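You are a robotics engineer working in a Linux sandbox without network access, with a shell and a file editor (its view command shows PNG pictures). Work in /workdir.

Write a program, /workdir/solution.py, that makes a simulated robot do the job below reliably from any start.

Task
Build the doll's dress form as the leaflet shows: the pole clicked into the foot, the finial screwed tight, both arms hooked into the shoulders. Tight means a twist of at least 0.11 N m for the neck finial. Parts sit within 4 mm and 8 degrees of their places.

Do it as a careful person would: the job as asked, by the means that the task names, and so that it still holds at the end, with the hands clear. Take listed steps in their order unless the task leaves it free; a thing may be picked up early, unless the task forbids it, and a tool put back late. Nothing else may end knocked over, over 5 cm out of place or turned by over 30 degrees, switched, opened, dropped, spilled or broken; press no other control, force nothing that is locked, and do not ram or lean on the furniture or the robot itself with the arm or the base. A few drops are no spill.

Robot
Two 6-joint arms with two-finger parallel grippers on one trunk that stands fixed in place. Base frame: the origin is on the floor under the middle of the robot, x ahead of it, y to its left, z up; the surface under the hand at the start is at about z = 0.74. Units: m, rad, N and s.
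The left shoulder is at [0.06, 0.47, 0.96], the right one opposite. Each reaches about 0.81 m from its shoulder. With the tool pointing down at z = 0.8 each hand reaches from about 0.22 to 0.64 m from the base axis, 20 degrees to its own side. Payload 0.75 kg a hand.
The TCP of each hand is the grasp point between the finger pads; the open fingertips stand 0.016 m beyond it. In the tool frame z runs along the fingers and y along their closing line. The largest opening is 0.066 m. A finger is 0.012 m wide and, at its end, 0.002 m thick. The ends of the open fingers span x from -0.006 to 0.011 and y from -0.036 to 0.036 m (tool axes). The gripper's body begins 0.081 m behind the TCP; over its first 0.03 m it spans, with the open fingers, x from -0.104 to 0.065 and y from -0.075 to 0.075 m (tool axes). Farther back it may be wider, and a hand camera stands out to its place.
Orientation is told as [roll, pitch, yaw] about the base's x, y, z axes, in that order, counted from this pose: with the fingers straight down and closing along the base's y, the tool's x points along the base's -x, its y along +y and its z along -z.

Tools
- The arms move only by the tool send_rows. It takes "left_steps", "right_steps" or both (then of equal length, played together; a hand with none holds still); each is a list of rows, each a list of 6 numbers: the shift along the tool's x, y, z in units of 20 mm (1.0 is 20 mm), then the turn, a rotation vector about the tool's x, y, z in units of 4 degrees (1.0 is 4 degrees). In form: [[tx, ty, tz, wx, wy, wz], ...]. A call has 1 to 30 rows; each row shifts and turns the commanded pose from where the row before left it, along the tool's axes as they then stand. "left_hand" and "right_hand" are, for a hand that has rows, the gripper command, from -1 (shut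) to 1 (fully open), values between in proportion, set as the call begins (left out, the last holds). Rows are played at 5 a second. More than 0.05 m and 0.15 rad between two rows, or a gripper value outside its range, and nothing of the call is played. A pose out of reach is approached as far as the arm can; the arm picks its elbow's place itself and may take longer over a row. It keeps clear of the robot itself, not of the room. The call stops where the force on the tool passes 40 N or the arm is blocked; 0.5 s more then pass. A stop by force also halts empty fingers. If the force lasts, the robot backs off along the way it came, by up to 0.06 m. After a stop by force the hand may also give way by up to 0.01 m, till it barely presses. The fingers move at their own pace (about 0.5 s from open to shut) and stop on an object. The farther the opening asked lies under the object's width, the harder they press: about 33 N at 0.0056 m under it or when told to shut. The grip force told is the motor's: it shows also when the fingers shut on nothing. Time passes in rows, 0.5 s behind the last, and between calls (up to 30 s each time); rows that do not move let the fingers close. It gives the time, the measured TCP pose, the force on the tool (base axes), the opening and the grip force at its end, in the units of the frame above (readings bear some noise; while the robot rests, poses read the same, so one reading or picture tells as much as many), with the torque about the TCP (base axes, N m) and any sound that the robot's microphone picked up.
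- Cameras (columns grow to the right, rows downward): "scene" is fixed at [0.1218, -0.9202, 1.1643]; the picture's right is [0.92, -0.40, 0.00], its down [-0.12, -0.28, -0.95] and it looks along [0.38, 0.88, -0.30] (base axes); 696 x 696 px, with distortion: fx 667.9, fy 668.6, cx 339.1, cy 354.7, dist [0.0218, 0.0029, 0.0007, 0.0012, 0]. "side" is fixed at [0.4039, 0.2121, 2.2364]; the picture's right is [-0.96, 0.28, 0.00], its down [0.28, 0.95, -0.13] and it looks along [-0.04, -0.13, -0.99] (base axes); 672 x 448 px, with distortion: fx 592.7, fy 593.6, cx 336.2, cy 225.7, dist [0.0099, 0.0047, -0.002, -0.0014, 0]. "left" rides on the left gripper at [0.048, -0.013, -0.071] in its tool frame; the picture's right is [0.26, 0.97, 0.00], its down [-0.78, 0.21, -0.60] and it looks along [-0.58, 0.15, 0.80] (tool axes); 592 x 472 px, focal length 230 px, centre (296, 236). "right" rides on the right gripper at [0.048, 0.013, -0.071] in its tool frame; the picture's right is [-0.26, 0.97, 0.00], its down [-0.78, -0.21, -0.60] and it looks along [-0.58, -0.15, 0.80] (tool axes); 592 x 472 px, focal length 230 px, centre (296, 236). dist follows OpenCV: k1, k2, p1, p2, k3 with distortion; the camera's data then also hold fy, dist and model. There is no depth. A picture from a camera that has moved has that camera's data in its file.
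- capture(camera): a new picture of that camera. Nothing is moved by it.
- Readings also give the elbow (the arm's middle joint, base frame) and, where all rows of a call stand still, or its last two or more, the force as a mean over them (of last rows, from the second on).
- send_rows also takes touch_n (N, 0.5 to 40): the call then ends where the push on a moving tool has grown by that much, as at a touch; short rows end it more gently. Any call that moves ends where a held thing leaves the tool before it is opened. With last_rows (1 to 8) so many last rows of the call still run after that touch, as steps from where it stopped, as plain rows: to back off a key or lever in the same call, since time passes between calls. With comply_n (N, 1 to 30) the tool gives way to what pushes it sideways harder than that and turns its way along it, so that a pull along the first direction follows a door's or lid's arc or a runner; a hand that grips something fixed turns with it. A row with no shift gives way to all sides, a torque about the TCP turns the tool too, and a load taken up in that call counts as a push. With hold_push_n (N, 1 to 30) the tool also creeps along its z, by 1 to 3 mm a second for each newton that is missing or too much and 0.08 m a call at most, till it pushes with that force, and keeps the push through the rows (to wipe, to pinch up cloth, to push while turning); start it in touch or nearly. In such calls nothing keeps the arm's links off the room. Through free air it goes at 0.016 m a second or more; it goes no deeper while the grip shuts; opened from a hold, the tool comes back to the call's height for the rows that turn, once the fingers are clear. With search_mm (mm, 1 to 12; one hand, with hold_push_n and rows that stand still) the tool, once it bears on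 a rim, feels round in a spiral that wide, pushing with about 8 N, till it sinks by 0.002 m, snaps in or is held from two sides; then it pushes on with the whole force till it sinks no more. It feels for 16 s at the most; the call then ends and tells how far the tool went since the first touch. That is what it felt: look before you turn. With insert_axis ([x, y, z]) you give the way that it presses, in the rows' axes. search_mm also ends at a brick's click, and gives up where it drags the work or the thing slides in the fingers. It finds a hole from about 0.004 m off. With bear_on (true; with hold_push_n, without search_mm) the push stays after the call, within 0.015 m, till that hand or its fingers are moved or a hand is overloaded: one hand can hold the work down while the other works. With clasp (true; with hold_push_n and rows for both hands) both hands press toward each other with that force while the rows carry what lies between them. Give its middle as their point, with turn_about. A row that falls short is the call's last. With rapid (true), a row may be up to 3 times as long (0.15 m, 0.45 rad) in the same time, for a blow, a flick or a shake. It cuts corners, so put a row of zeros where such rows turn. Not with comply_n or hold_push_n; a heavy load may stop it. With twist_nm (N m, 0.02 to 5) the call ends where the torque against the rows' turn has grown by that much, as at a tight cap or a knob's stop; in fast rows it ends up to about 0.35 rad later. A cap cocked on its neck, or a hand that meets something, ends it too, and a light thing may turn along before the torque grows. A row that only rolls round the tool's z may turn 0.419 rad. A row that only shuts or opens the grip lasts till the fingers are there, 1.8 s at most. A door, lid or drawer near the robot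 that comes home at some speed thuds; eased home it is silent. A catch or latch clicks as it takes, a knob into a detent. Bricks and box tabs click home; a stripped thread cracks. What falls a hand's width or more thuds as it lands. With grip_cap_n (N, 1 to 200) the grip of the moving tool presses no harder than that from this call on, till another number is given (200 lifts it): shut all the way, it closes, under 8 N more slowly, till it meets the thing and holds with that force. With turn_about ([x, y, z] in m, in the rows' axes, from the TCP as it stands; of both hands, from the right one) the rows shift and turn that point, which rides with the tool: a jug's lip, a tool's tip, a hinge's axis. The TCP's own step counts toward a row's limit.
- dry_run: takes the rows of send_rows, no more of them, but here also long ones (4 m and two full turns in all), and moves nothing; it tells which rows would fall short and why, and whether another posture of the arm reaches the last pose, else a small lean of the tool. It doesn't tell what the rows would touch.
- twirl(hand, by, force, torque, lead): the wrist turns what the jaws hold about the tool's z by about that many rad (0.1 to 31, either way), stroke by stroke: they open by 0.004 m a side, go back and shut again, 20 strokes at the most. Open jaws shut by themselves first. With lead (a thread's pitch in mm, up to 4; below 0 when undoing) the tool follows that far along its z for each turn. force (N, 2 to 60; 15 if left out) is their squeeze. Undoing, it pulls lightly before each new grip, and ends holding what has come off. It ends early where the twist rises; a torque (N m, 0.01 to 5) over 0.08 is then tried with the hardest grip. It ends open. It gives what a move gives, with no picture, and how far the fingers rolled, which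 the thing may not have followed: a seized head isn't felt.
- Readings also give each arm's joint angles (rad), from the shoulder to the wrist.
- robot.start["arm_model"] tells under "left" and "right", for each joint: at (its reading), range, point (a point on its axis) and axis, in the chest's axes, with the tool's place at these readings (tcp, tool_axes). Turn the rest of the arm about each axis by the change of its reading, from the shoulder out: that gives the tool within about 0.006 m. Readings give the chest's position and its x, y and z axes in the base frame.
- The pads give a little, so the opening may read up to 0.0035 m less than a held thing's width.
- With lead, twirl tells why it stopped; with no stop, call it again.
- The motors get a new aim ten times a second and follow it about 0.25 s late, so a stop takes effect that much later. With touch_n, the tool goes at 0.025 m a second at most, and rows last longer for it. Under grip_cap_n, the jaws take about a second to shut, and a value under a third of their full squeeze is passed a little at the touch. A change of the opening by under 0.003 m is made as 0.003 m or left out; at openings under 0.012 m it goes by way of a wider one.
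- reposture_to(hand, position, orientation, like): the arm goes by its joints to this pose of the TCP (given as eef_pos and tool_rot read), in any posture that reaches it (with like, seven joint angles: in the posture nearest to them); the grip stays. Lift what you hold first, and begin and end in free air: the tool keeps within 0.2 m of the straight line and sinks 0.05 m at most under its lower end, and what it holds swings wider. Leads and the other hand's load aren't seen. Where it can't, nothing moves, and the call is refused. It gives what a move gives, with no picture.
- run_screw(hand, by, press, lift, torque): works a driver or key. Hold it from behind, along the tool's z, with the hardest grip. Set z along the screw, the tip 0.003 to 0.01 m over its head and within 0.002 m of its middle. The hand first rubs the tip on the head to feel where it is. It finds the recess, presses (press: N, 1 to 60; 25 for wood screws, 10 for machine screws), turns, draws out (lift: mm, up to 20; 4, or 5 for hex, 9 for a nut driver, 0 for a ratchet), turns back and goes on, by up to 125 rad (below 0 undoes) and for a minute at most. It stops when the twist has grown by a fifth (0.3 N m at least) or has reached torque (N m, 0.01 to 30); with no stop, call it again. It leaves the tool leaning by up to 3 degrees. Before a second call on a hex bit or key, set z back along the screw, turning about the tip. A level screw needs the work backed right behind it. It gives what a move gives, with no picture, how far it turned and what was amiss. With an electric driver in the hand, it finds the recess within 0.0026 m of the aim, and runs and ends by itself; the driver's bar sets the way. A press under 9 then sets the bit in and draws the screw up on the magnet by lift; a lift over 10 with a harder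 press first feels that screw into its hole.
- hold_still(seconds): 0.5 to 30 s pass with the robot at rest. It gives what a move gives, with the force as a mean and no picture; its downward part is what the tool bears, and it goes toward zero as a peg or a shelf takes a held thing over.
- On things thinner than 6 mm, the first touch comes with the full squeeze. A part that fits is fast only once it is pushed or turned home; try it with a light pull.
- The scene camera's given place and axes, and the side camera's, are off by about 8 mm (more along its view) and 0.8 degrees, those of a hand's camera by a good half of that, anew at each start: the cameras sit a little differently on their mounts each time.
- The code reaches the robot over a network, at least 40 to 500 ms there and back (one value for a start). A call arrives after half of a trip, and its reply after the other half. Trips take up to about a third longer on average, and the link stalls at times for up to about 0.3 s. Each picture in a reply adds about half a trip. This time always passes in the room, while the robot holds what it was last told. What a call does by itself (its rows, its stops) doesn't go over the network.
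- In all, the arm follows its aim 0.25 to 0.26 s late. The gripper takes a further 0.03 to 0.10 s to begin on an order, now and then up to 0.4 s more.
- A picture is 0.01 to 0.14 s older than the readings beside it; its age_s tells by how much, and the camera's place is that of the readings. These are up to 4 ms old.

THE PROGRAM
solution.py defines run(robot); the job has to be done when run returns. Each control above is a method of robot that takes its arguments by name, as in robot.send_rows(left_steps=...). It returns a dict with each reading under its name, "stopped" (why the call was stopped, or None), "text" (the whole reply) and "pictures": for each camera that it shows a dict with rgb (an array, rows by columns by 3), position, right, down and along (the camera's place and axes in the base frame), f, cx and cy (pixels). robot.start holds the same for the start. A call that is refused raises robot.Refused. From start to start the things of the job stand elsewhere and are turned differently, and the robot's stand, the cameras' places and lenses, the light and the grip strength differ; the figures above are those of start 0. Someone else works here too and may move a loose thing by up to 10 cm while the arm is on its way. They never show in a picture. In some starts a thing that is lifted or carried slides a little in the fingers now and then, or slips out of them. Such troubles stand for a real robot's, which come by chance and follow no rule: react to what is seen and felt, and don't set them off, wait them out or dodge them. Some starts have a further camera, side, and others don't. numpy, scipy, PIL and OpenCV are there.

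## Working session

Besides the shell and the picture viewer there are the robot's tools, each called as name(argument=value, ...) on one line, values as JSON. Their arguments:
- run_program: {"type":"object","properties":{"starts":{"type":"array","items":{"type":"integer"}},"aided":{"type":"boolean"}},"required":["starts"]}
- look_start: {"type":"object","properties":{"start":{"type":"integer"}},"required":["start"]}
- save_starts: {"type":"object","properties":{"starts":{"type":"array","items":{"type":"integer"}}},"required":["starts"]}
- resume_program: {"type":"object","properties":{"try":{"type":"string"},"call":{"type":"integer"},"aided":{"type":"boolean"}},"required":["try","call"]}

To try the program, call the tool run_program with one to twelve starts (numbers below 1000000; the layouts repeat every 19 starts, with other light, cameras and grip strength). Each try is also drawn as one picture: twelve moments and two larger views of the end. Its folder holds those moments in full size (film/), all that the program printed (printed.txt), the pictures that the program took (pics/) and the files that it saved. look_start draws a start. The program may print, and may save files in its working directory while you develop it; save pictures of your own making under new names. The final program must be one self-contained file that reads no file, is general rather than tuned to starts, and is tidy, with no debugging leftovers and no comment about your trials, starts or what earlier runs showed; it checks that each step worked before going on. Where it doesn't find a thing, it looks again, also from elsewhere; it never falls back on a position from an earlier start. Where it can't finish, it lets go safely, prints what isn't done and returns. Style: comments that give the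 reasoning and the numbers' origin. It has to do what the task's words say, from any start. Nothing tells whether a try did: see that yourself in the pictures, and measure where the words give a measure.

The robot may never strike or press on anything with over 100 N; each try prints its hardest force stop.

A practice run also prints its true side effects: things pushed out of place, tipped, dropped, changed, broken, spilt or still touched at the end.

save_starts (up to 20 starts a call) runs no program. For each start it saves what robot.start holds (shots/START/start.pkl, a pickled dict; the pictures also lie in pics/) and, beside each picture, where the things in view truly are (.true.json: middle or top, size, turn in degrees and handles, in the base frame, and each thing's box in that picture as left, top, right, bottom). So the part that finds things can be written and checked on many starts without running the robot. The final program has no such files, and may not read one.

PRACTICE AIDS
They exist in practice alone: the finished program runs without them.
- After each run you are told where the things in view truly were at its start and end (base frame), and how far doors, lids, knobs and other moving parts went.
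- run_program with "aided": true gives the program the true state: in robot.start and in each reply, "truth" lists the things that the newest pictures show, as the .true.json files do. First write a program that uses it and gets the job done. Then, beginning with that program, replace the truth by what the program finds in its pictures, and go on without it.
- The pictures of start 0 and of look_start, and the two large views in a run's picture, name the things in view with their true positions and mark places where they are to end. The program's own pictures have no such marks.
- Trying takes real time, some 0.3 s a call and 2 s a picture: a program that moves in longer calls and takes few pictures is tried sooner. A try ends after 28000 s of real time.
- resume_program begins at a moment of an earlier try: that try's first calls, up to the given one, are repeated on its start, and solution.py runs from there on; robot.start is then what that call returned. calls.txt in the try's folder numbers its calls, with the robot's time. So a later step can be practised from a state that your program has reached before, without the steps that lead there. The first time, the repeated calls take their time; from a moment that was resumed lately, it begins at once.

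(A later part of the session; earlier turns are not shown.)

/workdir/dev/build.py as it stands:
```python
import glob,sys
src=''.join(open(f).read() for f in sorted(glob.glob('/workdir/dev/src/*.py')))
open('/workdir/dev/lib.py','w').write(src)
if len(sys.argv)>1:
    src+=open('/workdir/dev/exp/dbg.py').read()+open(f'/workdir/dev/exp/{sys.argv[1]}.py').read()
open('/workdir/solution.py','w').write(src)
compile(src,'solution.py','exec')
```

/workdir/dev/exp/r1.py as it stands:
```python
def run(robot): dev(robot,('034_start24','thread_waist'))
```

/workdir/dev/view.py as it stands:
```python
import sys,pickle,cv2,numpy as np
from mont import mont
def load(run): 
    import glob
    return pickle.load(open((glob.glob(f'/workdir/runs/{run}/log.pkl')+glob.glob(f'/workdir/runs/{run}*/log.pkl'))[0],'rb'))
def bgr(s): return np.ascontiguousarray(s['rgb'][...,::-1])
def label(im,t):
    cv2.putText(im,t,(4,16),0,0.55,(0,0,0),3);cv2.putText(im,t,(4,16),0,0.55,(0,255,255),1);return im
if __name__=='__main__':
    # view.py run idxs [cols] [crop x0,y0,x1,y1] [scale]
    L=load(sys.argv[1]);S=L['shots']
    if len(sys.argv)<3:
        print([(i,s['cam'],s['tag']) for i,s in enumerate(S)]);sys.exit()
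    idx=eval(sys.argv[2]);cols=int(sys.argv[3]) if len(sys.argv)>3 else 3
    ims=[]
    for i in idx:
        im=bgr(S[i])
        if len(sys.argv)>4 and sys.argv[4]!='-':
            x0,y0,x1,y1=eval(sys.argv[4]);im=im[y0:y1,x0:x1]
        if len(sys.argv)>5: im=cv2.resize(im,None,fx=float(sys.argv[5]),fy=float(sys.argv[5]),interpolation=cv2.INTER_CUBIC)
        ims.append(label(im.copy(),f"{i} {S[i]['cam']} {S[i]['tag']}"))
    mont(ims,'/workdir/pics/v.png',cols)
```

run_program(starts=[38,39,40,41,47,48,49,45], aided=true)

```text
start 38: the program ran to its end; ended at 957 s after 515 calls; force stops 0; side effects: none; picture: runs/036_start38/film.png
truly, at the start (base frame, m): dress form foot middle [0.43, 0.06, 0.754], turned -90.0 degrees; pole sleeve middle [0.524, -0.291, 0.77], turned 80.0 degrees; hip block middle [0.3, 0.245, 0.768], turned -90.0 degrees; waist disc middle [0.3, 0.38, 0.749], turned -90.0 degrees; waist block middle [0.4, 0.245, 0.759], turned -90.0 degrees; waist disc middle [0.421, 0.375, 0.749], turned -115.0 degrees; chest block middle [0.5, 0.245, 0.763], turned -90.0 degrees; shoulder block middle [0.5, 0.38, 0.755], turned -90.0 degrees; neck block middle [0.5, -0.21, 0.757], turned -90.0 degrees; padded arm middle [0.365, -0.173, 0.753], turned -90.0 degrees; padded arm middle [0.365, -0.258, 0.753], turned -90.0 degrees; square pole middle [0.402, -0.09, 0.762], turned -90.0 degrees; neck finial middle [0.5, -0.15, 0.761], turned -90.0 degrees; form block tray middle [0.4, 0.31, 0.746], turned -90.0 degrees; form fittings tray middle [0.4, -0.19, 0.748], turned -90.0 degrees
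truly, at the end (base frame, m): dress form foot middle [0.342, 0.078, 0.754], turned 4.0 degrees; pole sleeve middle [0.342, 0.079, 0.797], turned -176.0 degrees; hip block middle [0.342, 0.078, 0.844], turned 0.0 degrees; waist disc middle [0.342, 0.078, 0.872], turned 0.0 degrees; waist block middle [0.342, 0.078, 0.89], turned 1.0 degrees; waist disc middle [0.342, 0.078, 0.909], turned -1.0 degrees; chest block middle [0.342, 0.078, 0.931], turned -1.0 degrees; shoulder block middle [0.342, 0.078, 0.959], turned 0.0 degrees; neck block middle [0.342, 0.078, 0.981], turned -1.0 degrees; padded arm middle [0.387, 0.079, 0.914], turned 0.0 degrees; padded arm middle [0.298, 0.079, 0.914], turned 180.0 degrees; square pole middle [0.342, 0.078, 0.878], turned 94.0 degrees; neck finial middle [0.342, 0.078, 1.009], turned -91.0 degrees; form block tray middle [0.4, 0.31, 0.746], turned -90.0 degrees; form fittings tray middle [0.4, -0.19, 0.748], turned -90.0 degrees; bobbin case middle [0.35, -0.57, 0.747], turned -90.0 degrees
left: 0 []

start 39: the program ran to its end; ended at 961 s after 521 calls; force stops 0; side effects: none; picture: runs/036_start39/film.png
truly, at the start (base frame, m): dress form foot middle [0.43, 0.01, 0.754], turned -90.0 degrees; pole sleeve middle [0.582, -0.277, 0.765], turned -15.0 degrees; hip block middle [0.3, 0.195, 0.768], turned -90.0 degrees; waist disc middle [0.341, 0.337, 0.749], turned 38.0 degrees; waist block middle [0.4, 0.195, 0.759], turned -90.0 degrees; waist disc middle [0.404, 0.433, 0.744], turned -176.0 degrees; chest block middle [0.5, 0.195, 0.763], turned -90.0 degrees; shoulder block middle [0.498, 0.309, 0.755], turned 28.0 degrees; neck block middle [0.493, -0.279, 0.757], turned 42.0 degrees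; padded arm middle [0.365, -0.222, 0.753], turned -90.0 degrees; padded arm middle [0.365, -0.307, 0.753], turned -90.0 degrees; square pole middle [0.402, -0.14, 0.762], turned -90.0 degrees; neck finial middle [0.5, -0.2, 0.761], turned -90.0 degrees; form block tray middle [0.4, 0.26, 0.746], turned -90.0 degrees; form fittings tray middle [0.4, -0.24, 0.748], turned -90.0 degrees
truly, at the end (base frame, m): dress form foot middle [0.352, 0.052, 0.754], turned 10.0 degrees; pole sleeve middle [0.353, 0.052, 0.797], turned 96.0 degrees; hip block middle [0.352, 0.052, 0.844], turned 5.0 degrees; waist disc middle [0.352, 0.052, 0.872], turned -174.0 degrees; waist block middle [0.352, 0.052, 0.89], turned 3.0 degrees; waist disc middle [0.352, 0.052, 0.909], turned -175.0 degrees; chest block middle [0.352, 0.052, 0.931], turned 4.0 degrees; shoulder block middle [0.352, 0.052, 0.959], turned 4.0 degrees; neck block middle [0.352, 0.052, 0.981], turned -175.0 degrees; padded arm middle [0.397, 0.054, 0.914], turned 4.0 degrees; padded arm middle [0.308, 0.049, 0.914], turned -176.0 degrees; square pole middle [0.352, 0.052, 0.878], turned 10.0 degrees; neck finial middle [0.352, 0.052, 1.009], turned -108.0 degrees; form block tray middle [0.4, 0.26, 0.746], turned -90.0 degrees; form fittings tray middle [0.4, -0.24, 0.748], turned -90.0 degrees; bobbin case middle [0.35, -0.62, 0.747], turned -90.0 degrees
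left: 0 []

start 40: the program ran to its end; ended at 921 s after 489 calls; force stops 0; side effects: none; picture: runs/036_start40/film.png
truly, at the start (base frame, m): dress form foot middle [0.48, 0.01, 0.754], turned -90.0 degrees; pole sleeve middle [0.631, -0.392, 0.765], turned 12.0 degrees; hip block middle [0.35, 0.195, 0.768], turned -90.0 degrees; waist disc middle [0.36, 0.336, 0.749], turned 158.0 degrees; waist block middle [0.45, 0.195, 0.759], turned -90.0 degrees; waist disc middle [0.461, 0.327, 0.749], turned 59.0 degrees; chest block middle [0.55, 0.195, 0.763], turned -90.0 degrees; shoulder block middle [0.55, 0.33, 0.755], turned -90.0 degrees; neck block middle [0.643, -0.331, 0.752], turned -19.0 degrees; padded arm middle [0.415, -0.223, 0.753], turned -90.0 degrees; padded arm middle [0.415, -0.308, 0.753], turned -90.0 degrees; square pole middle [0.452, -0.14, 0.762], turned -90.0 degrees; neck finial middle [0.55, -0.2, 0.761], turned -90.0 degrees; form block tray middle [0.45, 0.26, 0.746], turned -90.0 degrees; form fittings tray middle [0.45, -0.24, 0.748], turned -90.0 degrees
truly, at the end (base frame, m): dress form foot middle [0.352, 0.049, 0.754], turned 1.0 degrees; pole sleeve middle [0.352, 0.05, 0.797], turned 180.0 degrees; hip block middle [0.352, 0.05, 0.845], turned -1.0 degrees; waist disc middle [0.352, 0.05, 0.909], turned 180.0 degrees; waist block middle [0.352, 0.05, 0.89], turned -2.0 degrees; waist disc middle [0.351, 0.05, 0.872], turned 180.0 degrees; chest block middle [0.352, 0.05, 0.931], turned -3.0 degrees; shoulder block middle [0.352, 0.05, 0.959], turned -1.0 degrees; neck block middle [0.352, 0.05, 0.981], turned 90.0 degrees; padded arm middle [0.397, 0.048, 0.914], turned -1.0 degrees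; padded arm middle [0.307, 0.051, 0.914], turned 179.0 degrees; square pole middle [0.352, 0.049, 0.878], turned 1.0 degrees; neck finial middle [0.352, 0.049, 1.009], turned -65.0 degrees; form block tray middle [0.45, 0.26, 0.746], turned -90.0 degrees; form fittings tray middle [0.45, -0.24, 0.748], turned -90.0 degrees; bobbin case middle [0.4, -0.62, 0.747], turned -90.0 degrees
left: 0 []

start 41: the program ran to its end; ended at 1010 s after 512 calls; force stops 0; side effects: none; picture: runs/036_start41/film.png
truly, at the start (base frame, m): dress form foot middle [0.43, 0.01, 0.754], turned -90.0 degrees; pole sleeve middle [0.494, -0.347, 0.77], turned -105.0 degrees; hip block middle [0.298, 0.216, 0.768], turned -89.0 degrees; waist disc middle [0.299, 0.328, 0.749], turned 89.0 degrees; waist block middle [0.398, 0.217, 0.759], turned -89.0 degrees; waist disc middle [0.401, 0.377, 0.749], turned 136.0 degrees; chest block middle [0.498, 0.219, 0.763], turned -89.0 degrees; shoulder block middle [0.496, 0.354, 0.755], turned -89.0 degrees; neck block middle [0.514, -0.423, 0.752], turned -122.0 degrees; padded arm middle [0.365, -0.223, 0.753], turned -90.0 degrees; padded arm middle [0.365, -0.308, 0.753], turned -90.0 degrees; square pole middle [0.402, -0.14, 0.762], turned -90.0 degrees; neck finial middle [0.5, -0.2, 0.761], turned -90.0 degrees; form block tray middle [0.397, 0.282, 0.746], turned -89.0 degrees; form fittings tray middle [0.4, -0.24, 0.748], turned -90.0 degrees; leaflet middle [0.693, -0.299, 0.873], turned -90.0 degrees
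truly, at the end (base frame, m): dress form foot middle [0.341, 0.069, 0.754], turned 2.0 degrees; pole sleeve middle [0.34, 0.07, 0.797], turned 2.0 degrees; hip block middle [0.34, 0.069, 0.844], turned 179.0 degrees; waist disc middle [0.34, 0.07, 0.872], turned -180.0 degrees; waist block middle [0.34, 0.07, 0.89], turned 0.0 degrees; waist disc middle [0.34, 0.07, 0.909], turned -180.0 degrees; chest block middle [0.34, 0.069, 0.931], turned 0.0 degrees; shoulder block middle [0.341, 0.07, 0.959], turned 0.0 degrees; neck block middle [0.341, 0.07, 0.981], turned 0.0 degrees; padded arm middle [0.385, 0.07, 0.914], turned 0.0 degrees; padded arm middle [0.296, 0.07, 0.914], turned -180.0 degrees; square pole middle [0.341, 0.069, 0.878], turned 3.0 degrees; neck finial middle [0.341, 0.069, 1.009], turned -137.0 degrees; form block tray middle [0.397, 0.282, 0.746], turned -89.0 degrees; form fittings tray middle [0.4, -0.24, 0.748], turned -90.0 degrees; leaflet middle [0.693, -0.299, 0.873], turned -90.0 degrees
left: 0 []

start 47: the program ran to its end; ended at 987 s after 518 calls; force stops 0; side effects: none; picture: runs/036_start47/film.png
truly, at the start (base frame, m): dress form foot middle [0.48, 0.01, 0.754], turned -90.0 degrees; pole sleeve middle [0.642, -0.368, 0.765], turned 12.0 degrees; hip block middle [0.35, 0.195, 0.768], turned -90.0 degrees; waist disc middle [0.383, 0.344, 0.749], turned -115.0 degrees; waist block middle [0.45, 0.195, 0.759], turned -90.0 degrees; waist disc middle [0.47, 0.305, 0.749], turned 65.0 degrees; chest block middle [0.55, 0.195, 0.763], turned -90.0 degrees; shoulder block middle [0.55, 0.33, 0.755], turned -90.0 degrees; neck block middle [0.55, -0.26, 0.757], turned -90.0 degrees; padded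 arm middle [0.415, -0.223, 0.753], turned -90.0 degrees; padded arm middle [0.415, -0.308, 0.753], turned -90.0 degrees; square pole middle [0.452, -0.14, 0.762], turned -90.0 degrees; neck finial middle [0.55, -0.2, 0.761], turned -90.0 degrees; form block tray middle [0.45, 0.26, 0.746], turned -90.0 degrees; form fittings tray middle [0.45, -0.24, 0.748], turned -90.0 degrees
truly, at the end (base frame, m): dress form foot middle [0.344, 0.053, 0.754], turned 5.0 degrees; pole sleeve middle [0.344, 0.053, 0.797], turned -178.0 degrees; hip block middle [0.344, 0.053, 0.845], turned 2.0 degrees; waist disc middle [0.344, 0.053, 0.872], turned 2.0 degrees; waist block middle [0.344, 0.053, 0.89], turned 6.0 degrees; waist disc middle [0.344, 0.053, 0.909], turned -178.0 degrees; chest block middle [0.344, 0.053, 0.931], turned 1.0 degrees; shoulder block middle [0.344, 0.053, 0.959], turned 1.0 degrees; neck block middle [0.344, 0.052, 0.981], turned 3.0 degrees; padded arm middle [0.3, 0.051, 0.914], turned -179.0 degrees; padded arm middle [0.389, 0.053, 0.914], turned 1.0 degrees; square pole middle [0.344, 0.053, 0.878], turned 5.0 degrees; neck finial middle [0.344, 0.053, 1.009], turned -77.0 degrees; form block tray middle [0.45, 0.26, 0.746], turned -90.0 degrees; form fittings tray middle [0.45, -0.24, 0.748], turned -90.0 degrees; bobbin case middle [0.4, -0.62, 0.747], turned -90.0 degrees
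left: 0 []

start 48: the program ran to its end; ended at 1225 s after 579 calls; force stops 0; side effects: none; picture: runs/036_start48/film.png
truly, at the start (base frame, m): dress form foot middle [0.38, 0.11, 0.754], turned -90.0 degrees; pole sleeve middle [0.47, -0.212, 0.77], turned -73.0 degrees; hip block middle [0.25, 0.295, 0.768], turned -90.0 degrees; waist disc middle [0.25, 0.43, 0.749], turned -90.0 degrees; waist block middle [0.35, 0.295, 0.759], turned -90.0 degrees; waist disc middle [0.367, 0.403, 0.749], turned -163.0 degrees; chest block middle [0.45, 0.295, 0.763], turned -90.0 degrees; shoulder block middle [0.45, 0.43, 0.755], turned -90.0 degrees; neck block middle [0.527, -0.174, 0.752], turned 25.0 degrees; padded arm middle [0.315, -0.122, 0.753], turned -90.0 degrees; padded arm middle [0.315, -0.207, 0.753], turned -90.0 degrees; square pole middle [0.352, -0.04, 0.762], turned -90.0 degrees; neck finial middle [0.45, -0.1, 0.761], turned -90.0 degrees; form block tray middle [0.35, 0.36, 0.746], turned -90.0 degrees; form fittings tray middle [0.35, -0.14, 0.748], turned -90.0 degrees
truly, at the end (base frame, m): dress form foot middle [0.336, 0.081, 0.754], turned 8.0 degrees; pole sleeve middle [0.336, 0.081, 0.797], turned 6.0 degrees; hip block middle [0.337, 0.081, 0.844], turned -175.0 degrees; waist disc middle [0.336, 0.081, 0.872], turned 7.0 degrees; waist block middle [0.336, 0.081, 0.89], turned 5.0 degrees; waist disc middle [0.336, 0.081, 0.909], turned -171.0 degrees; chest block middle [0.336, 0.081, 0.931], turned 3.0 degrees; shoulder block middle [0.336, 0.081, 0.959], turned 3.0 degrees; neck block middle [0.336, 0.081, 0.981], turned -175.0 degrees; padded arm middle [0.381, 0.085, 0.914], turned 4.0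 degrees; padded arm middle [0.292, 0.078, 0.914], turned -177.0 degrees; square pole middle [0.336, 0.081, 0.878], turned 98.0 degrees; neck finial middle [0.336, 0.081, 1.009], turned -100.0 degrees; form block tray middle [0.35, 0.36, 0.746], turned -90.0 degrees; form fittings tray middle [0.35, -0.14, 0.748], turned -90.0 degrees; bobbin case middle [0.3, -0.52, 0.747], turned -90.0 degrees
Trouble: the lower disc has moved.
left: 0 []

start 49: the program ran to its end; ended at 1038 s after 543 calls; force stops 0; side effects: none; picture: runs/036_start49/film.png
truly, at the start (base frame, m): dress form foot middle [0.43, 0.11, 0.754], turned -90.0 degrees; pole sleeve middle [0.529, -0.322, 0.765], turned 122.0 degrees; hip block middle [0.3, 0.295, 0.768], turned -90.0 degrees; waist disc middle [0.285, 0.412, 0.749], turned -107.0 degrees; waist block middle [0.4, 0.295, 0.759], turned -90.0 degrees; waist disc middle [0.396, 0.468, 0.749], turned -2.0 degrees; chest block middle [0.5, 0.295, 0.763], turned -90.0 degrees; shoulder block middle [0.5, 0.43, 0.755], turned -90.0 degrees; neck block middle [0.579, -0.186, 0.752], turned 144.0 degrees; padded arm middle [0.365, -0.122, 0.753], turned -90.0 degrees; padded arm middle [0.365, -0.207, 0.753], turned -90.0 degrees; square pole middle [0.402, -0.04, 0.762], turned -90.0 degrees; neck finial middle [0.5, -0.1, 0.761], turned -90.0 degrees; form block tray middle [0.4, 0.36, 0.746], turned -90.0 degrees; form fittings tray middle [0.4, -0.14, 0.748], turned -90.0 degrees; leaflet middle [0.733, -0.126, 0.873], turned -86.0 degrees
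truly, at the end (base frame, m): dress form foot middle [0.345, 0.082, 0.754], turned 4.0 degrees; pole sleeve middle [0.344, 0.082, 0.797], turned -88.0 degrees; hip block middle [0.344, 0.082, 0.844], turned 0.0 degrees; waist disc middle [0.345, 0.082, 0.872], turned 4.0 degrees; waist block middle [0.344, 0.082, 0.89], turned 1.0 degrees; waist disc middle [0.345, 0.082, 0.909], turned 0.0 degrees; chest block middle [0.345, 0.082, 0.931], turned 0.0 degrees; shoulder block middle [0.345, 0.082, 0.959], turned 0.0 degrees; neck block middle [0.344, 0.082, 0.981], turned -89.0 degrees; padded arm middle [0.389, 0.082, 0.914], turned 0.0 degrees; padded arm middle [0.3, 0.083, 0.914], turned 180.0 degrees; square pole middle [0.345, 0.082, 0.878], turned 95.0 degrees; neck finial middle [0.345, 0.082, 1.009], turned -78.0 degrees; form block tray middle [0.4, 0.36, 0.746], turned -90.0 degrees; form fittings tray middle [0.4, -0.14, 0.748], turned -90.0 degrees; bobbin case middle [0.35, -0.52, 0.747], turned -90.0 degrees
left: 0 []

start 45: the program ran to its end; ended at 1295 s after 609 calls; force stops 0; side effects: none; picture: runs/036_start45/film.png
truly, at the start (base frame, m): dress form foot middle [0.38, 0.01, 0.754], turned -90.0 degrees; pole sleeve middle [0.494, -0.438, 0.765], turned -107.0 degrees; hip block middle [0.25, 0.195, 0.768], turned -90.0 degrees; waist disc middle [0.268, 0.369, 0.749], turned 3.0 degrees; waist block middle [0.35, 0.195, 0.759], turned -90.0 degrees; waist disc middle [0.324, 0.293, 0.749], turned -4.0 degrees; chest block middle [0.45, 0.195, 0.763], turned -90.0 degrees; shoulder block middle [0.45, 0.33, 0.755], turned -90.0 degrees; neck block middle [0.526, -0.328, 0.752], turned -140.0 degrees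; padded arm middle [0.315, -0.223, 0.753], turned -90.0 degrees; padded arm middle [0.315, -0.308, 0.753], turned -90.0 degrees; square pole middle [0.352, -0.14, 0.762], turned -90.0 degrees; neck finial middle [0.45, -0.2, 0.761], turned -90.0 degrees; form block tray middle [0.35, 0.26, 0.746], turned -90.0 degrees; form fittings tray middle [0.35, -0.24, 0.748], turned -90.0 degrees
truly, at the end (base frame, m): dress form foot middle [0.345, 0.049, 0.754], turned 4.0 degrees; pole sleeve middle [0.345, 0.049, 0.797], turned 2.0 degrees; hip block middle [0.345, 0.049, 0.845], turned 1.0 degrees; waist disc middle [0.345, 0.048, 0.909], turned -180.0 degrees; waist block middle [0.345, 0.049, 0.89], turned -1.0 degrees; waist disc middle [0.345, 0.049, 0.872], turned -179.0 degrees; chest block middle [0.345, 0.048, 0.931], turned 0.0 degrees; shoulder block middle [0.345, 0.049, 0.959], turned 0.0 degrees; neck block middle [0.345, 0.049, 0.981], turned 0.0 degrees; padded arm middle [0.39, 0.049, 0.914], turned 0.0 degrees; padded arm middle [0.3, 0.048, 0.914], turned -180.0 degrees; square pole middle [0.345, 0.049, 0.878], turned 5.0 degrees; neck finial middle [0.345, 0.049, 1.009], turned -132.0 degrees; form block tray middle [0.35, 0.26, 0.746], turned -90.0 degrees; form fittings tray middle [0.342, -0.24, 0.748], turned -91.0 degrees; leaflet middle [0.68, -0.23, 0.873], turned -86.0 degrees
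Trouble: the fingers do not get round the upper disc.
Trouble: the upper disc has moved.
Trouble: the fingers do not get round the neck.
left: 0 []
```

```bash
cd /workdir/dev; cat yw.py; for s in 39 48 49 38; do echo == $s; python3 yw.py 036_start$s 330; done
```

```text
# yw.py RUN lo : yaws of the stack against the foot, over time
from view import *
L=load(sys.argv[1]);last=None;lo=int(sys.argv[2])
order=['square pole','pole sleeve','hip block','waist disc','waist block','chest block','shoulder block','neck block']
for i,s in enumerate(L['shots']):
    t=s.get('truth')
    if not t or s['n']<lo: continue
    t=t['things'] if isinstance(t,dict) else t
    f=[x for x in t if 'foot' in x['name']]
    if not f: continue
    f=f[0];st=sorted([x for x in t if x['name'] in order and np.hypot(*np.subtract(x['centre'],f['centre'])[:2])<.006],key=lambda x:x['centre'][2]-('square' in x['name']))
    row='foot %s y%.0f t%.0f | '%(f['centre'][:2],f['yaw'],f['tilt'])+' '.join('%s %+.0f'%(x['name'].split()[1 if 'disc' in x['name'] or 'pole' in x['name'] else 0],(x['yaw']-f['yaw']+45)%90-45) for x in st)
    if row!=last: print(i,s['n'],s['tag'],row)
    last=row
== 39
64 413 finial foot [0.348, 0.049] y-89 t0 | pole +1 sleeve +0 hip -2 disc -1 waist -4 disc -2 chest -2 shoulder -3 neck -2
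67 426 first arm foot [0.35, 0.051] y-172 t0 | pole +0 sleeve -3 hip -4 disc -3 waist -5 disc -4 chest -4 shoulder -5 neck -4
80 474 second arm foot [0.352, 0.052] y10 t0 | pole +0 sleeve -4 hip -5 disc -4 waist -7 disc -5 chest -6 shoulder -6 neck -5
== 48
71 330 finial foot [0.336, 0.081] y-89 t0 | pole +0 sleeve +0 hip -1 disc +1 waist -1 disc +4 chest -2 shoulder -2 neck -2
78 474 finial foot [0.336, 0.082] y-88 t0 | pole +0 sleeve -1 hip -3 disc -1 waist -2 disc +2 chest -4 shoulder -4 neck -2
81 488 first arm foot [0.334, 0.082] y-177 t0 | pole -1 sleeve -1 hip -3 disc -2 waist -3 disc +2 chest -5 shoulder -4 neck -3
91 521 first arm foot [0.334, 0.082] y-177 t0 | pole -1 sleeve -1 hip -3 disc -2 waist -3 disc +2 chest -4 shoulder -4 neck -3
94 536 second arm foot [0.336, 0.081] y8 t0 | pole +0 sleeve -2 hip -3 disc -1 waist -3 disc +1 chest -5 shoulder -5 neck -3
== 49
65 330 finial foot [0.344, 0.082] y-89 t0 | pole +1 sleeve +0 hip +0 disc +3 waist +0 disc -1 chest +0 shoulder +0 neck +1
67 442 finial foot [0.344, 0.082] y-89 t0 | pole +1 sleeve -1 hip -2 disc +1 waist -2 disc -3 chest -2 shoulder -2 neck -1
70 455 first arm foot [0.344, 0.082] y-179 t0 | pole +1 sleeve -2 hip -3 disc +0 waist -2 disc -4 chest -3 shoulder -3 neck -2
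83 502 second arm foot [0.345, 0.082] y4 t0 | pole +1 sleeve -2 hip -4 disc +0 waist -3 disc -4 chest -4 shoulder -4 neck -3
== 38
61 397 finial foot [0.343, 0.076] y-89 t0 | pole +0 sleeve -1 hip -2 disc -2 waist -1 disc -3 chest -2 shoulder -1 neck -1
64 412 first arm foot [0.339, 0.077] y-177 t0 | pole +0 sleeve +0 hip -4 disc -4 waist -3 disc -5 chest -5 shoulder -4 neck -4
74 448 first arm foot [0.339, 0.077] y-177 t0 | pole +0 sleeve +0 hip -4 disc -4 waist -2 disc -4 chest -5 shoulder -4 neck -4
77 466 second arm foot [0.342, 0.078] y4 t0 | pole +0 sleeve +0 hip -4 disc -4 waist -3 disc -5 chest -5 shoulder -5 neck -5
85 497 second arm foot [0.342, 0.078] y4 t0 | pole +0 sleeve +0 hip -4 disc -4 waist -3 disc -5 chest -5 shoulder -4 neck -5
```

```bash
cd /workdir/runs; for s in 038 039 040 041 047 048 049 045; do d=036_start${s#0}; echo "$d compares $(grep -c compare $d/dbg.txt) stops $(grep -c STOPPED $d/dbg.txt) twists: $(grep roll $d/dbg.txt | awk '$9>0.1 && $11<0.03{printf "%s ",$9}')"; done; grep -v '^\[[0-9 ]*\] \(trim\|CK\|roll\|press\)' 036_start45/dbg.txt | sed -n '/== thread lower/,/== cap/p' | cut -c1-200; grep -v '^\[[0-9 ]*\] \(trim\|CK\|roll\|press\)' 036_start48/dbg.txt | sed -n '/== thread lower/,/== thread waist/p' | cut -c1-200
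```

```text
036_start38 compares 16 stops 0 twists: 0.11 0.12 0.17 0.23 0.2 0.16 0.32 
036_start39 compares 16 stops 0 twists: 0.12 0.11 0.22 0.17 0.2 0.24 0.28 0.31 
036_start40 compares 16 stops 0 twists: 0.11 0.11 0.14 0.14 0.2 0.2 0.25 0.11 0.29 0.29 
036_start41 compares 16 stops 0 twists: 0.11 0.11 0.11 0.13 0.18 0.19 0.21 0.14 0.38 
036_start47 compares 16 stops 0 twists: 0.11 0.17 0.2 0.23 0.24 0.24 0.35 
036_start48 compares 19 stops 0 twists: 0.13 0.13 0.17 0.19 0.17 0.25 0.22 0.35 
036_start49 compares 16 stops 0 twists: 0.11 0.11 0.12 0.13 0.13 0.18 0.22 0.27 0.29 0.32 
036_start45 compares 16 stops 0 twists: 0.12 0.13 0.13 0.16 0.22 0.21 0.21 0.2 0.2 0.2 
[127 298] == thread lower disc
[127 298] plan left w 0.08 tilt 35 az 176 -90 drop 36
[134 314] picked gap 44.5 from 53
[141 331] compare [ -1.7  -0.4 147.2] r[-0.5 -0.3  0.6] sup [93. 96. 95. 83. 89. 88.] F [ 3.6 -2.4  2.5]
[147 343] leave [ 0.7  0.6 36.9] r[-0.  -0.2  0.1] F [ 3.  -1.1  2. ]
[151 347] seated lower disc True 0.94 [ 0.3 -0.2 -0.4 19.8  1.5 -3. ]
[151 347] done [0.268, 0.369, 0.749] y3 t0 [0.347, 0.046, 0.872] y90 t0 | foot [0.347, 0.046, 0.754] y-89 t0 [343.   46.4 739.5] r[-0. -0. 90.]
[151 347] == thread waist
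[151 347] plan left w 0.39 tilt 50 az -90 -90 drop 0
[158 362] picked gap 43.8 from 65
[164 370] compare [ -1.    0.5 136.8] r[-0.1  0.2 -0.2] sup [88. 88. 88. 83. 86. 68.] F [-2.6  2.7 -0.8]
[169 382] leave [-0.4 -0.6  1.4] r[-0.3  0.2 -0.1] F [ 4.6 -1.   2.6]
[173 385] seated waist True 0.87 [-0.1 -1.2  0.5 -7.2  4.1 -5.2]
[173 385] done [0.346, 0.046, 0.891] y-91 t0 | foot [0.347, 0.046, 0.754] y-89 t0 [343.   46.9 740. ] r[-0. -0. 90.]
[173 385] == thread upper disc
[173 385] pull upper disc [265.5 370.1 744.3] r[   0.    -0.  -177.8] [0.268, 0.369, 0.749] y3 t0 [0.347, 0.046, 0.872] y90 t0
[187 419] search upper disc [265.9 369.  744.3] r[0.  0.  4.1] [0.268, 0.369, 0.749] y4 t0 [0.347, 0.046, 0.872] y90 t0
[187 419] plan left w 0.07 tilt 10 az -176 -90 drop 12
[193 437] pull upper disc [264.8 369.  743.2] r[0.  0.  2.2] [0.268, 0.369, 0.749] y4 t0 [0.347, 0.046, 0.872] y90 t0
[207 465] search upper disc [266.1 368.7 743.7] r[0.  0.  3.7] [0.268, 0.369, 0.749] y4 t0 [0.347, 0.046, 0.872] y90 t0
[207 465] TROUBLE the fingers do not get round the upper disc build:1784 thread:1581 fetch:1469 pick:1359
[214 480] seated waist True 0.94 [ -0.1  -1.    0.4  -3.8  -6.9 -33.9]
[214 480] seated upper disc False 0.24 [-0.5  0.1  0.8  6.4  4.7 -2.2]
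[221 496] search upper disc [265.9 369.2 744.7] r[0.  0.  4.8] [0.268, 0.369, 0.749] y4 t0 [0.347, 0.046, 0.872] y90 t0
[221 496] == thread upper disc
[221 496] pull upper disc [265.9 369.2 744.7] r[0.  0.  4.8] [0.268, 0.369, 0.749] y4 t0 [0.347, 0.046, 0.872] y90 t0
[224 509] TROUBLE the upper disc has moved build:1784 thread:1581 fetch:1466 prepare:1326 pull_clear:1311 refit:1182
[232 529] seated waist True 0.93 [ -0.2  -0.8   0.3  -0.8  -5.3 -11.9]
[232 529] seated upper disc False 0.25 [-0.3  0.2  0.6  8.8  4.4 -6.5]
[239 544] search upper disc [299.6 286.5 744.7] r[0.  0.  8.3] [0.301, 0.286, 0.749] y8 t0 [0.347, 0.046, 0.872] y90 t0
[239 544] == thread upper disc
[239 544] plan left w 0.28 tilt 35 az -172 -90 drop 0
[247 566] picked gap 44.5 from 66
[253 577] compare [ -1.9  -0.7 109.5] r[0.1 0.2 0.4] sup [93. 92. 93. 79. 87. 82.] F [ 5.1 -5.6  5.1]
[258 589] leave [-0.1 -0.3  1.3] r[-0.1  0.1 -0.1] F [-0.6  0.9  1.6]
[262 592] seated upper disc True 0.90 [ 0.1 -1.2 -0.4  9.6  4.3 -4. ]
[262 592] done [0.346, 0.046, 0.909] y91 t0 [0.347, 0.046, 0.872] y90 t0 | foot [0.347, 0.046, 0.754] y-89 t0 [343.   46.2 739.5] r[-0.  -0.  90.3]
[262 592] == thread chest
[262 592] plan left w 0.47 tilt 15 az -90 -90 drop 0
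[270 608] picked gap 55.4 from 66
[277 622] compare [-2.2  1.4 99.6] r[-0.1  0.2 -0.3] sup [92. 92. 92. 87. 91. 88.] F [ 5.7 -7.5  2.4]
[281 632] leave [ 0.  -0.5  0.7] r[ 0.   0.2 -0.1] F [-1.7  3.1 -1.5]
[285 636] seated chest True 0.70 [  1.2  -0.8  -0.4  -6.6 -20.3 -10.3]
[285 636] done [0.346, 0.047, 0.932] y-89 t0 | foot [0.347, 0.046, 0.754] y-89 t0 [342.7  47.2 740. ] r[-0.  -0.  90.3]
[285 636] == thread shoulder
[285 636] plan left w 0.46 tilt 10 az -90 -90 drop 0
[294 654] picked gap 57.0 from 66
[300 666] compare [ 0.4 -0.  63.7] r[-0.3  0.  -0.1] sup [92. 92. 92. 94. 93. 85.] F [-1.2  1.2 -4.7]
[304 675] leave [-0.3 -0.1  0.5] r[ 0.2  0.1 -0. ] F [ 7.9 -9.2  7.1]
[308 679] seated shoulder True 0.81 [ -0.8  -0.3  -1.2  -0.3  -4.7 -12.8]
[308 679] done [0.346, 0.046, 0.96] y-90 t0 | foot [0.347, 0.046, 0.754] y-89 t0 [343.5  46.4 739.5] r[-0.  -0.  90.3]
[308 679] == thread neck
[308 679] plan right w 0.22 tilt 30 az 86 45 drop 0
[313 695] TROUBLE the fingers do not get round the neck build:1784 thread:1581 fetch:1469 pick:1359
[322 717] seated shoulder True 0.93 [ -0.5  -1.3   0.2   4.7   0.3 -36.2]
[322 717] seated neck False 0.14 [-0.3 -0.1 -0.3  3.  -1.2 -0.5]
[329 735] search neck [ 523.3 -327.6  739.3] r[ 0.  -0.  39.3] [0.526, -0.328, 0.752] y-140 t0
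[329 735] == thread neck
[329 735] plan right w 0.22 tilt 20 az -6 46 drop 0
[336 751] picked gap 34.9 from 42
[342 764] compare [ 0.5  0.4 43.6] r[ 0.1 -0.2  0.3] sup [97. 96. 96. 93. 96. 60.] F [4.  7.5 0.5]
[348 776] leave [ 1.9 -1.2  6.4] r[-0.1 -1.1 -0.5] F [2.7 7.9 7.5]
[352 780] seated neck True 0.81 [ 1.5  0.7 -0.6  5.3 -4.8  2.3]
[352 780] done [0.346, 0.046, 0.982] y-89 t0 | foot [0.346, 0.046, 0.754] y-89 t0 [342.1  46.4 740.1] r[-0.  -0.  90.7]
[352 780] == cap finial
[169 373] == thread lower disc
[173 418] TROUBLE the lower disc has moved build:1784 thread:1581 fetch:1466 prepare:1340 pick:1350 refit:1182
[181 437] seated hip True 0.89 [ 0.  -0.2 -0.   1.2 -1.7  5.1]
[188 453] search lower disc [283.9 347.6 743.9] r[ 0.   0.  75.5] [0.281, 0.348, 0.749] y-104 t0 [0.367, 0.403, 0.749] y-163 t0
[188 453] == thread lower disc
[188 453] plan left w 0.11 tilt 35 az -105 -91 drop 36
[198 476] picked gap 44.6 from 66
[204 488] compare [ -0.5   1.2 145.7] r[-0.  0. -0.] sup [99. 99. 99. 74. 89. 92.] F [ 0.1  1.5 -0.5]
[209 500] leave [-0.6 -0.5 37.5] r[-0.1  0.2 -0.2] F [-4.8  5.  -0.1]
[213 504] seated lower disc True 0.93 [-0.6  0.2 -0.5 19.8 -6.3 37.8]
[213 504] done [0.335, 0.081, 0.872] y-88 t0 [0.367, 0.403, 0.749] y-163 t0 | foot [0.336, 0.081, 0.754] y-89 t0 [338.7  79.  738.9] r[-0.  -0.  88.6]
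[213 504] == thread waist
```

```bash
cd /workdir/dev; cat tq.py; ls -la exp; grep -l "roll" ../runs/0[12]*/dbg.txt ../runs/03[01]*/dbg.txt 2>/dev/null | xargs ls -la
```

```text
from view import *
import lib
L=load(sys.argv[1]);lo,hi=int(sys.argv[2]),int(sys.argv[3])
np.set_printoptions(precision=2,suppress=True,linewidth=200)
A=lib.Arm('left',L['start'])
for i,(k,a,r) in enumerate(L['calls']):
    n=i+1
    if lo<=n<=hi and 'left_torque' in r:
        A.read(r);T=A.fk(A.q)
        rows=np.array(a.get('left_steps',[[0]*6]))
        print(n,k[:6],'%.1f'%r['time_s'],'roll %.2f'%(rows[:,5].sum()*0.0698),'q6 %.3f'%A.q[5],'tq',r['left_torque'],'ax %.3f'%(-np.array(r['left_torque'])@T[:3,2]),'F',r['left_force'],'gap',r['left_finger_gap'],'g',r['left_grip_force'],'R',r['right_torque'][2],'STOP' if r['stopped'] else '')
total 64
drwxr-xr-x 2 agent agent 4096 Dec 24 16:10 .
drwxr-xr-x 8 agent agent 4096 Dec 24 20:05 ..
-rw-r--r-- 1 agent agent 8563 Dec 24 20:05 dbg.py
-rw-r--r-- 1 agent agent 2832 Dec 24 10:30 e1.py
-rw-r--r-- 1 agent agent 1101 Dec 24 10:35 e2.py
-rw-r--r-- 1 agent agent 2651 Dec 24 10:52 e3.py
-rw-r--r-- 1 agent agent 1503 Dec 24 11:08 e4.py
-rw-r--r-- 1 agent agent 2443 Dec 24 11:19 e5.py
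-rw-r--r-- 1 agent agent 1135 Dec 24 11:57 e6.py
-rw-r--r-- 1 agent agent 2098 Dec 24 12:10 e7.py
-rw-r--r-- 1 agent agent  628 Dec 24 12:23 e8.py
-rw-r--r-- 1 agent agent   27 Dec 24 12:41 full.py
-rw-r--r-- 1 agent agent   58 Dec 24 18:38 r1.py
-rw-r--r-- 1 agent agent 1670 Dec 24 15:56 tq3.py
-rw-r--r-- 1 agent agent 10076 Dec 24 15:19 ../runs/029_start1/dbg.txt
-rw-r--r-- 1 agent agent 10228 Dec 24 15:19 ../runs/029_start15/dbg.txt
-rw-r--r-- 1 agent agent 10631 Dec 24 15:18 ../runs/029_start4/dbg.txt
-rw-r--r-- 1 agent agent 12567 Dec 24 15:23 ../runs/029_start8/dbg.txt
-rw-r--r-- 1 agent agent  5762 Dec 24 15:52 ../runs/030_start4/dbg.txt
-rw-r--r-- 1 agent agent  8208 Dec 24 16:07 ../runs/031_start4/dbg.txt
```

```bash
cd /workdir/dev; cat exp/tq3.py res.py; cut -c1-170 ../runs/031_start4/dbg.txt | head -70
```

```text
def run(robot):
    instrument();b,_=begin(robot,Job,('029_start4','cap_finial'))
    left,right=b.arms
    last=[23.,0]
    def state(tag):
        scene(tag,'scene');D=things();g=lambda n:D[NAMES[n]][0]
        r=g('finial')['yaw']-g('foot')['yaw'];last[1]+=(last[0]-r+20)%360-20;last[0]=r
        say(tag,'rel %.0f'%last[1],'tq',b.reply['left_torque'][2],'gap',left.gap,'q6 %.2f'%left.q[5],'RF',b.reply['right_force'][2],'| fin',tr('finial'),'| foot',tr('foot'),'| neck %.0f waist %.0f'%(g('neck')['yaw'],g('waist')['yaw']),g('neck')['centre'][2])
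    def flange(h=0.): return b.over_ball(h-0.0223+0.0075)
    try:
        b.pin_foot();state('pinned');say(show(right.tool))
        b.reach_ball();state('start')
        for i in range(9):
            b.take_ball()
            if i<6: b.roll(left,STROKE,0.4);state('stroke%d'%i)
            else:
                for k in range(6): b.roll(left,STROKE/6,0.15);state('stroke%d.%d'%(i,k))
            b.built[b.finial]=pose(max(b.seat_of(b.finial)[2,3],b.built[b.finial][2,3]-PITCH*STROKE/2/np.pi)*Z)
            b.grip(left,0.044);state('open');b.roll(left,left.ik(left.command)[5]-STROKE/2)
            if i==7: break
        b.glide(left,flange(),0.008);b.trim(left,flange(),PAD*Z,up=1*MM,turn=2*DEG);b.grip(left,0);state('flange')
        keep(b,'flange')
        for k in range(10): b.roll(left,0.4,0.1);state('turn%d'%k)
        b.grip(left,0.044);state('open');b.glide(left,moved(left.tool,0.04*Z))
        b.glide(right,moved(right.tool,0.015*Z),free=False);b.glide(right,backed(right.tool,0.05));state('end')
    except BaseException as e: say(traceback.format_exc(-3));print(repr(e))
    keep(b,'end');save(b)
# res.py RUN ckname : build a resume program and print the call number
import sys,re,subprocess
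run,ck=sys.argv[1:3]
open('exp/r1.py','w').write(f"def run(robot): dev(robot,({run!r},{ck!r}))\n")
subprocess.run(['python3','build.py','r1'])
print([l for l in open(f'/workdir/runs/{run}/dbg.txt') if 'CK '+ck in l])
[342 631] pinned rel 0 tq -0.04 gap 0.0659 q6 2.21 RF 14.5 | fin [0.348, 0.053, 1.016] y-66 t0 | foot [0.348, 0.053, 0.754] y-89 t0 | neck -89 waist -88 0.982
[342 631] [384.6  11.6 764.1] r[-133.1   61.8   61.4]
[346 640] start rel 0 tq 0.03 gap 0.0339 q6 2.70 RF 13.2 | fin [0.348, 0.053, 1.016] y-66 t0 | foot [0.348, 0.053, 0.754] y-89 t0 | neck -89 waist -88 0.982
[351 650] roll 5.4 True q6 -2.69 tq 0.08 gap 0.0191
[352 650] stroke0 rel 309 tq 0.08 gap 0.0191 q6 -2.69 RF 12.3 | fin [0.348, 0.053, 1.015] y-15 t0 | foot [0.348, 0.053, 0.754] y-89 t0 | neck -89 waist -88 0.982
[354 651] open rel 309 tq 0.01 gap 0.0441 q6 -2.70 RF 12.1 | fin [0.348, 0.053, 1.015] y-15 t0 | foot [0.348, 0.053, 0.754] y-89 t0 | neck -89 waist -88 0.982
[360 666] roll 5.4 True q6 -2.68 tq 0.02 gap 0.0191
[361 666] stroke1 rel 617 tq 0.02 gap 0.0191 q6 -2.68 RF 13.5 | fin [0.348, 0.054, 1.014] y37 t0 | foot [0.348, 0.053, 0.754] y-89 t0 | neck -89 waist -88 0.982
[363 667] open rel 617 tq 0.03 gap 0.0441 q6 -2.69 RF 12.9 | fin [0.348, 0.053, 1.014] y37 t0 | foot [0.348, 0.053, 0.754] y-89 t0 | neck -89 waist -88 0.982
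[369 681] roll 5.4 True q6 -2.69 tq 0.04 gap 0.0195
[370 681] stroke2 rel 926 tq 0.04 gap 0.0195 q6 -2.69 RF 13.4 | fin [0.348, 0.053, 1.013] y88 t0 | foot [0.348, 0.053, 0.754] y-89 t0 | neck -89 waist -88 0.982
[372 682] open rel 926 tq -0.01 gap 0.0437 q6 -2.70 RF 12.9 | fin [0.348, 0.053, 1.013] y88 t0 | foot [0.348, 0.053, 0.754] y-89 t0 | neck -89 waist -88 0.982
[378 696] roll 5.4 True q6 -2.69 tq -0.02 gap 0.0191
[379 696] stroke3 rel 1235 tq -0.02 gap 0.0191 q6 -2.69 RF 12.9 | fin [0.348, 0.053, 1.013] y139 t0 | foot [0.348, 0.053, 0.754] y-89 t0 | neck -89 waist -88 0.982
[381 697] open rel 1235 tq 0.0 gap 0.0445 q6 -2.69 RF 12.8 | fin [0.348, 0.053, 1.013] y139 t0 | foot [0.348, 0.053, 0.754] y-89 t0 | neck -89 waist -88 0.982
[387 711] roll 5.4 True q6 -2.69 tq -0.02 gap 0.0191
[388 711] stroke4 rel 1543 tq -0.02 gap 0.0191 q6 -2.69 RF 11.7 | fin [0.348, 0.053, 1.012] y-169 t0 | foot [0.348, 0.053, 0.754] y-89 t0 | neck -89 waist -88 0.982
[390 713] open rel 1544 tq 0.0 gap 0.0445 q6 -2.70 RF 12.2 | fin [0.348, 0.053, 1.012] y-170 t0 | foot [0.348, 0.053, 0.754] y-89 t0 | neck -89 waist -88 0.982
[396 726] roll 5.4 True q6 -2.68 tq 0.04 gap 0.0195
[397 726] stroke5 rel 1853 tq 0.04 gap 0.0195 q6 -2.68 RF 13.3 | fin [0.348, 0.053, 1.011] y-119 t0 | foot [0.348, 0.053, 0.754] y-89 t0 | neck -89 waist -88 0.982
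[399 728] open rel 1853 tq -0.05 gap 0.0437 q6 -2.70 RF 12.9 | fin [0.348, 0.053, 1.011] y-119 t0 | foot [0.348, 0.053, 0.754] y-89 t0 | neck -89 waist -88 0.982
[405 740] roll 0.9 True q6 1.81 tq 0.06 gap 0.0195
[406 740] stroke6.0 rel 1904 tq 0.06 gap 0.0195 q6 1.81 RF 12.1 | fin [0.349, 0.053, 1.011] y-170 t0 | foot [0.348, 0.053, 0.754] y-89 t0 | neck -89 waist -88 0.982
[407 742] roll 0.9 True q6 0.91 tq -0.01 gap 0.0195
[408 742] stroke6.1 rel 1956 tq -0.01 gap 0.0195 q6 0.91 RF 12.7 | fin [0.349, 0.052, 1.011] y138 t0 | foot [0.348, 0.053, 0.754] y-89 t0 | neck -89 waist -88 0.982
[409 745] roll 0.9 True q6 0.01 tq -0.03 gap 0.0195
[410 745] stroke6.2 rel 2007 tq -0.03 gap 0.0195 q6 0.01 RF 12.8 | fin [0.348, 0.05, 1.011] y87 t1 | foot [0.348, 0.053, 0.754] y-89 t1 | neck -89 waist -88 0.982
[411 747] roll 0.9 True q6 -0.90 tq 0.0 gap 0.0195
[412 747] stroke6.3 rel 2059 tq 0.0 gap 0.0195 q6 -0.90 RF 12.3 | fin [0.348, 0.051, 1.01] y35 t0 | foot [0.348, 0.053, 0.754] y-89 t0 | neck -89 waist -88 0.982
[413 749] roll 0.9 True q6 -1.79 tq -0.03 gap 0.0195
[414 749] stroke6.4 rel 2111 tq -0.03 gap 0.0195 q6 -1.79 RF 13.0 | fin [0.348, 0.053, 1.01] y-17 t0 | foot [0.348, 0.053, 0.754] y-89 t0 | neck -89 waist -88 0.982
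[415 751] roll 0.9 True q6 -2.69 tq 0.05 gap 0.0195
[416 751] stroke6.5 rel 2163 tq 0.05 gap 0.0195 q6 -2.69 RF 12.8 | fin [0.348, 0.054, 1.01] y-69 t0 | foot [0.348, 0.053, 0.754] y-89 t0 | neck -89 waist -88 0.982
[418 753] open rel 2163 tq 0.02 gap 0.0445 q6 -2.70 RF 12.9 | fin [0.348, 0.053, 1.01] y-69 t0 | foot [0.348, 0.053, 0.754] y-89 t0 | neck -89 waist -88 0.982
[424 766] roll 0.9 True q6 1.81 tq 0.04 gap 0.0191
[425 766] stroke7.0 rel 2214 tq 0.04 gap 0.0191 q6 1.81 RF 13.8 | fin [0.348, 0.053, 1.01] y-120 t0 | foot [0.348, 0.053, 0.754] y-89 t0 | neck -90 waist -89 0.982
[426 768] roll 0.9 True q6 0.91 tq 0.04 gap 0.0191
[427 768] stroke7.1 rel 2265 tq 0.04 gap 0.0191 q6 0.91 RF 13.6 | fin [0.348, 0.053, 1.01] y-171 t0 | foot [0.348, 0.053, 0.754] y-89 t0 | neck -90 waist -89 0.982
[428 770] roll 0.9 True q6 0.01 tq 0.16 gap 0.0191
[429 770] stroke7.2 rel 2316 tq 0.16 gap 0.0191 q6 0.01 RF 13.3 | fin [0.348, 0.053, 1.01] y138 t0 | foot [0.348, 0.053, 0.754] y-89 t0 | neck -91 waist -89 0.982
[430 772] roll 0.9 True q6 -0.88 tq 0.21 gap 0.0191
[431 772] stroke7.3 rel 2367 tq 0.21 gap 0.0191 q6 -0.88 RF 12.1 | fin [0.349, 0.053, 1.009] y87 t0 | foot [0.348, 0.053, 0.754] y-89 t0 | neck -91 waist -90 0.981
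[432 775] roll 0.9 True q6 -1.78 tq 0.25 gap 0.0191
[433 775] stroke7.4 rel 2418 tq 0.25 gap 0.0191 q6 -1.78 RF 12.5 | fin [0.348, 0.053, 1.009] y36 t0 | foot [0.348, 0.053, 0.754] y-89 t0 | neck -91 waist -90 0.981
[434 777] roll 0.9 True q6 -2.69 tq 0.14 gap 0.0191
[435 777] stroke7.5 rel 2446 tq 0.14 gap 0.0191 q6 -2.69 RF 13.0 | fin [0.349, 0.053, 1.009] y7 t0 | foot [0.349, 0.054, 0.754] y-90 t0 | neck -92 waist -91 0.981
[437 778] open rel 2446 tq 0.03 gap 0.0441 q6 -2.70 RF 12.9 | fin [0.349, 0.054, 1.009] y7 t0 | foot [0.349, 0.054, 0.754] y-90 t0 | neck -92 waist -91 0.981
[442 786] flange rel 2446 tq 0.0 gap 0.0308 q6 2.70 RF 12.9 | fin [0.349, 0.054, 1.009] y7 t0 | foot [0.349, 0.054, 0.754] y-90 t0 | neck -92 waist -91 0.981
[442 786] CK flange
[443 788] roll 0.4 True q6 2.32 tq 0.41 gap 0.0304
[444 788] turn0 rel 2446 tq 0.41 gap 0.0304 q6 2.32 RF 13.4 | fin [0.349, 0.054, 1.009] y7 t0 | foot [0.349, 0.054, 0.754] y-90 t0 | neck -92 waist -91 0.981
[445 790] roll 0.4 True q6 1.93 tq 0.35 gap 0.0308
[446 790] turn1 rel 2446 tq 0.35 gap 0.0308 q6 1.93 RF 13.1 | fin [0.349, 0.054, 1.009] y7 t0 | foot [0.349, 0.054, 0.754] y-90 t0 | neck -92 waist -91 0.981
[447 792] roll 0.4 True q6 1.51 tq 0.17 gap 0.0285
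[448 792] turn2 rel 2446 tq 0.17 gap 0.0285 q6 1.51 RF 13.0 | fin [0.354, 0.056, 1.009] y2 t0 | foot [0.352, 0.057, 0.754] y-95 t0 | neck -98 waist -96 0.981
[449 794] roll 0.4 True q6 1.11 tq 0.25 gap 0.0257
[450 794] turn3 rel 2446 tq 0.25 gap 0.0257 q6 1.11 RF 12.6 | fin [0.362, 0.057, 1.01] y-8 t1 | foot [0.36, 0.062, 0.755] y-105 t1 | neck -107 waist -106 0.982
[451 797] STOPPED stopped in row 5 (left hand): the held thing left the tool; the commanded pose is now the measured one
[452 798] roll 0.4 False q6 0.70 tq 0.03 gap 0.0
[453 798] turn4 rel 2446 tq 0.03 gap 0.0 q6 0.70 RF 2.6 | fin [0.366, 0.047, 1.012] y1 t4 | foot [0.353, 0.056, 0.757] y-96 t3 | neck -99 waist -97 0.984
[454 800] roll 0.4 True q6 0.31 tq 0.05 gap 0.0
[455 800] turn5 rel 2446 tq 0.05 gap 0.0 q6 0.31 RF 0.5 | fin [0.365, 0.047, 1.012] y1 t3 | foot [0.353, 0.056, 0.757] y-96 t3 | neck -99 waist -97 0.984
[456 802] roll 0.4 True q6 -0.09 tq 0.03 gap 0.0
[457 802] turn6 rel 2446 tq 0.03 gap 0.0 q6 -0.09 RF 1.4 | fin [0.363, 0.042, 1.012] y1 t4 | foot [0.354, 0.056, 0.758] y-96 t4 | neck -99 waist -97 0.984
[458 804] roll 0.4 True q6 -0.49 tq 0.04 gap 0.0
[459 804] turn7 rel 2446 tq 0.04 gap 0.0 q6 -0.49 RF 1.0 | fin [0.36, 0.036, 1.012] y1 t5 | foot [0.353, 0.056, 0.758] y-96 t5 | neck -99 waist -97 0.985
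[460 805] roll 0.4 True q6 -0.89 tq 0.05 gap 0.0
[461 805] turn8 rel 2446 tq 0.05 gap 0.0 q6 -0.89 RF 0.9 | fin [0.354, 0.032, 1.012] y1 t5 | foot [0.353, 0.055, 0.758] y-96 t5 | neck -98 waist -97 0.984
[462 807] roll 0.4 True q6 -1.29 tq 0.02 gap 0.0
[463 807] turn9 rel 2446 tq 0.02 gap 0.0 q6 -1.29 RF 1.1 | fin [0.35, 0.032, 1.012] y2 t5 | foot [0.352, 0.055, 0.758] y-95 t5 | neck -98 waist -96 0.984
```

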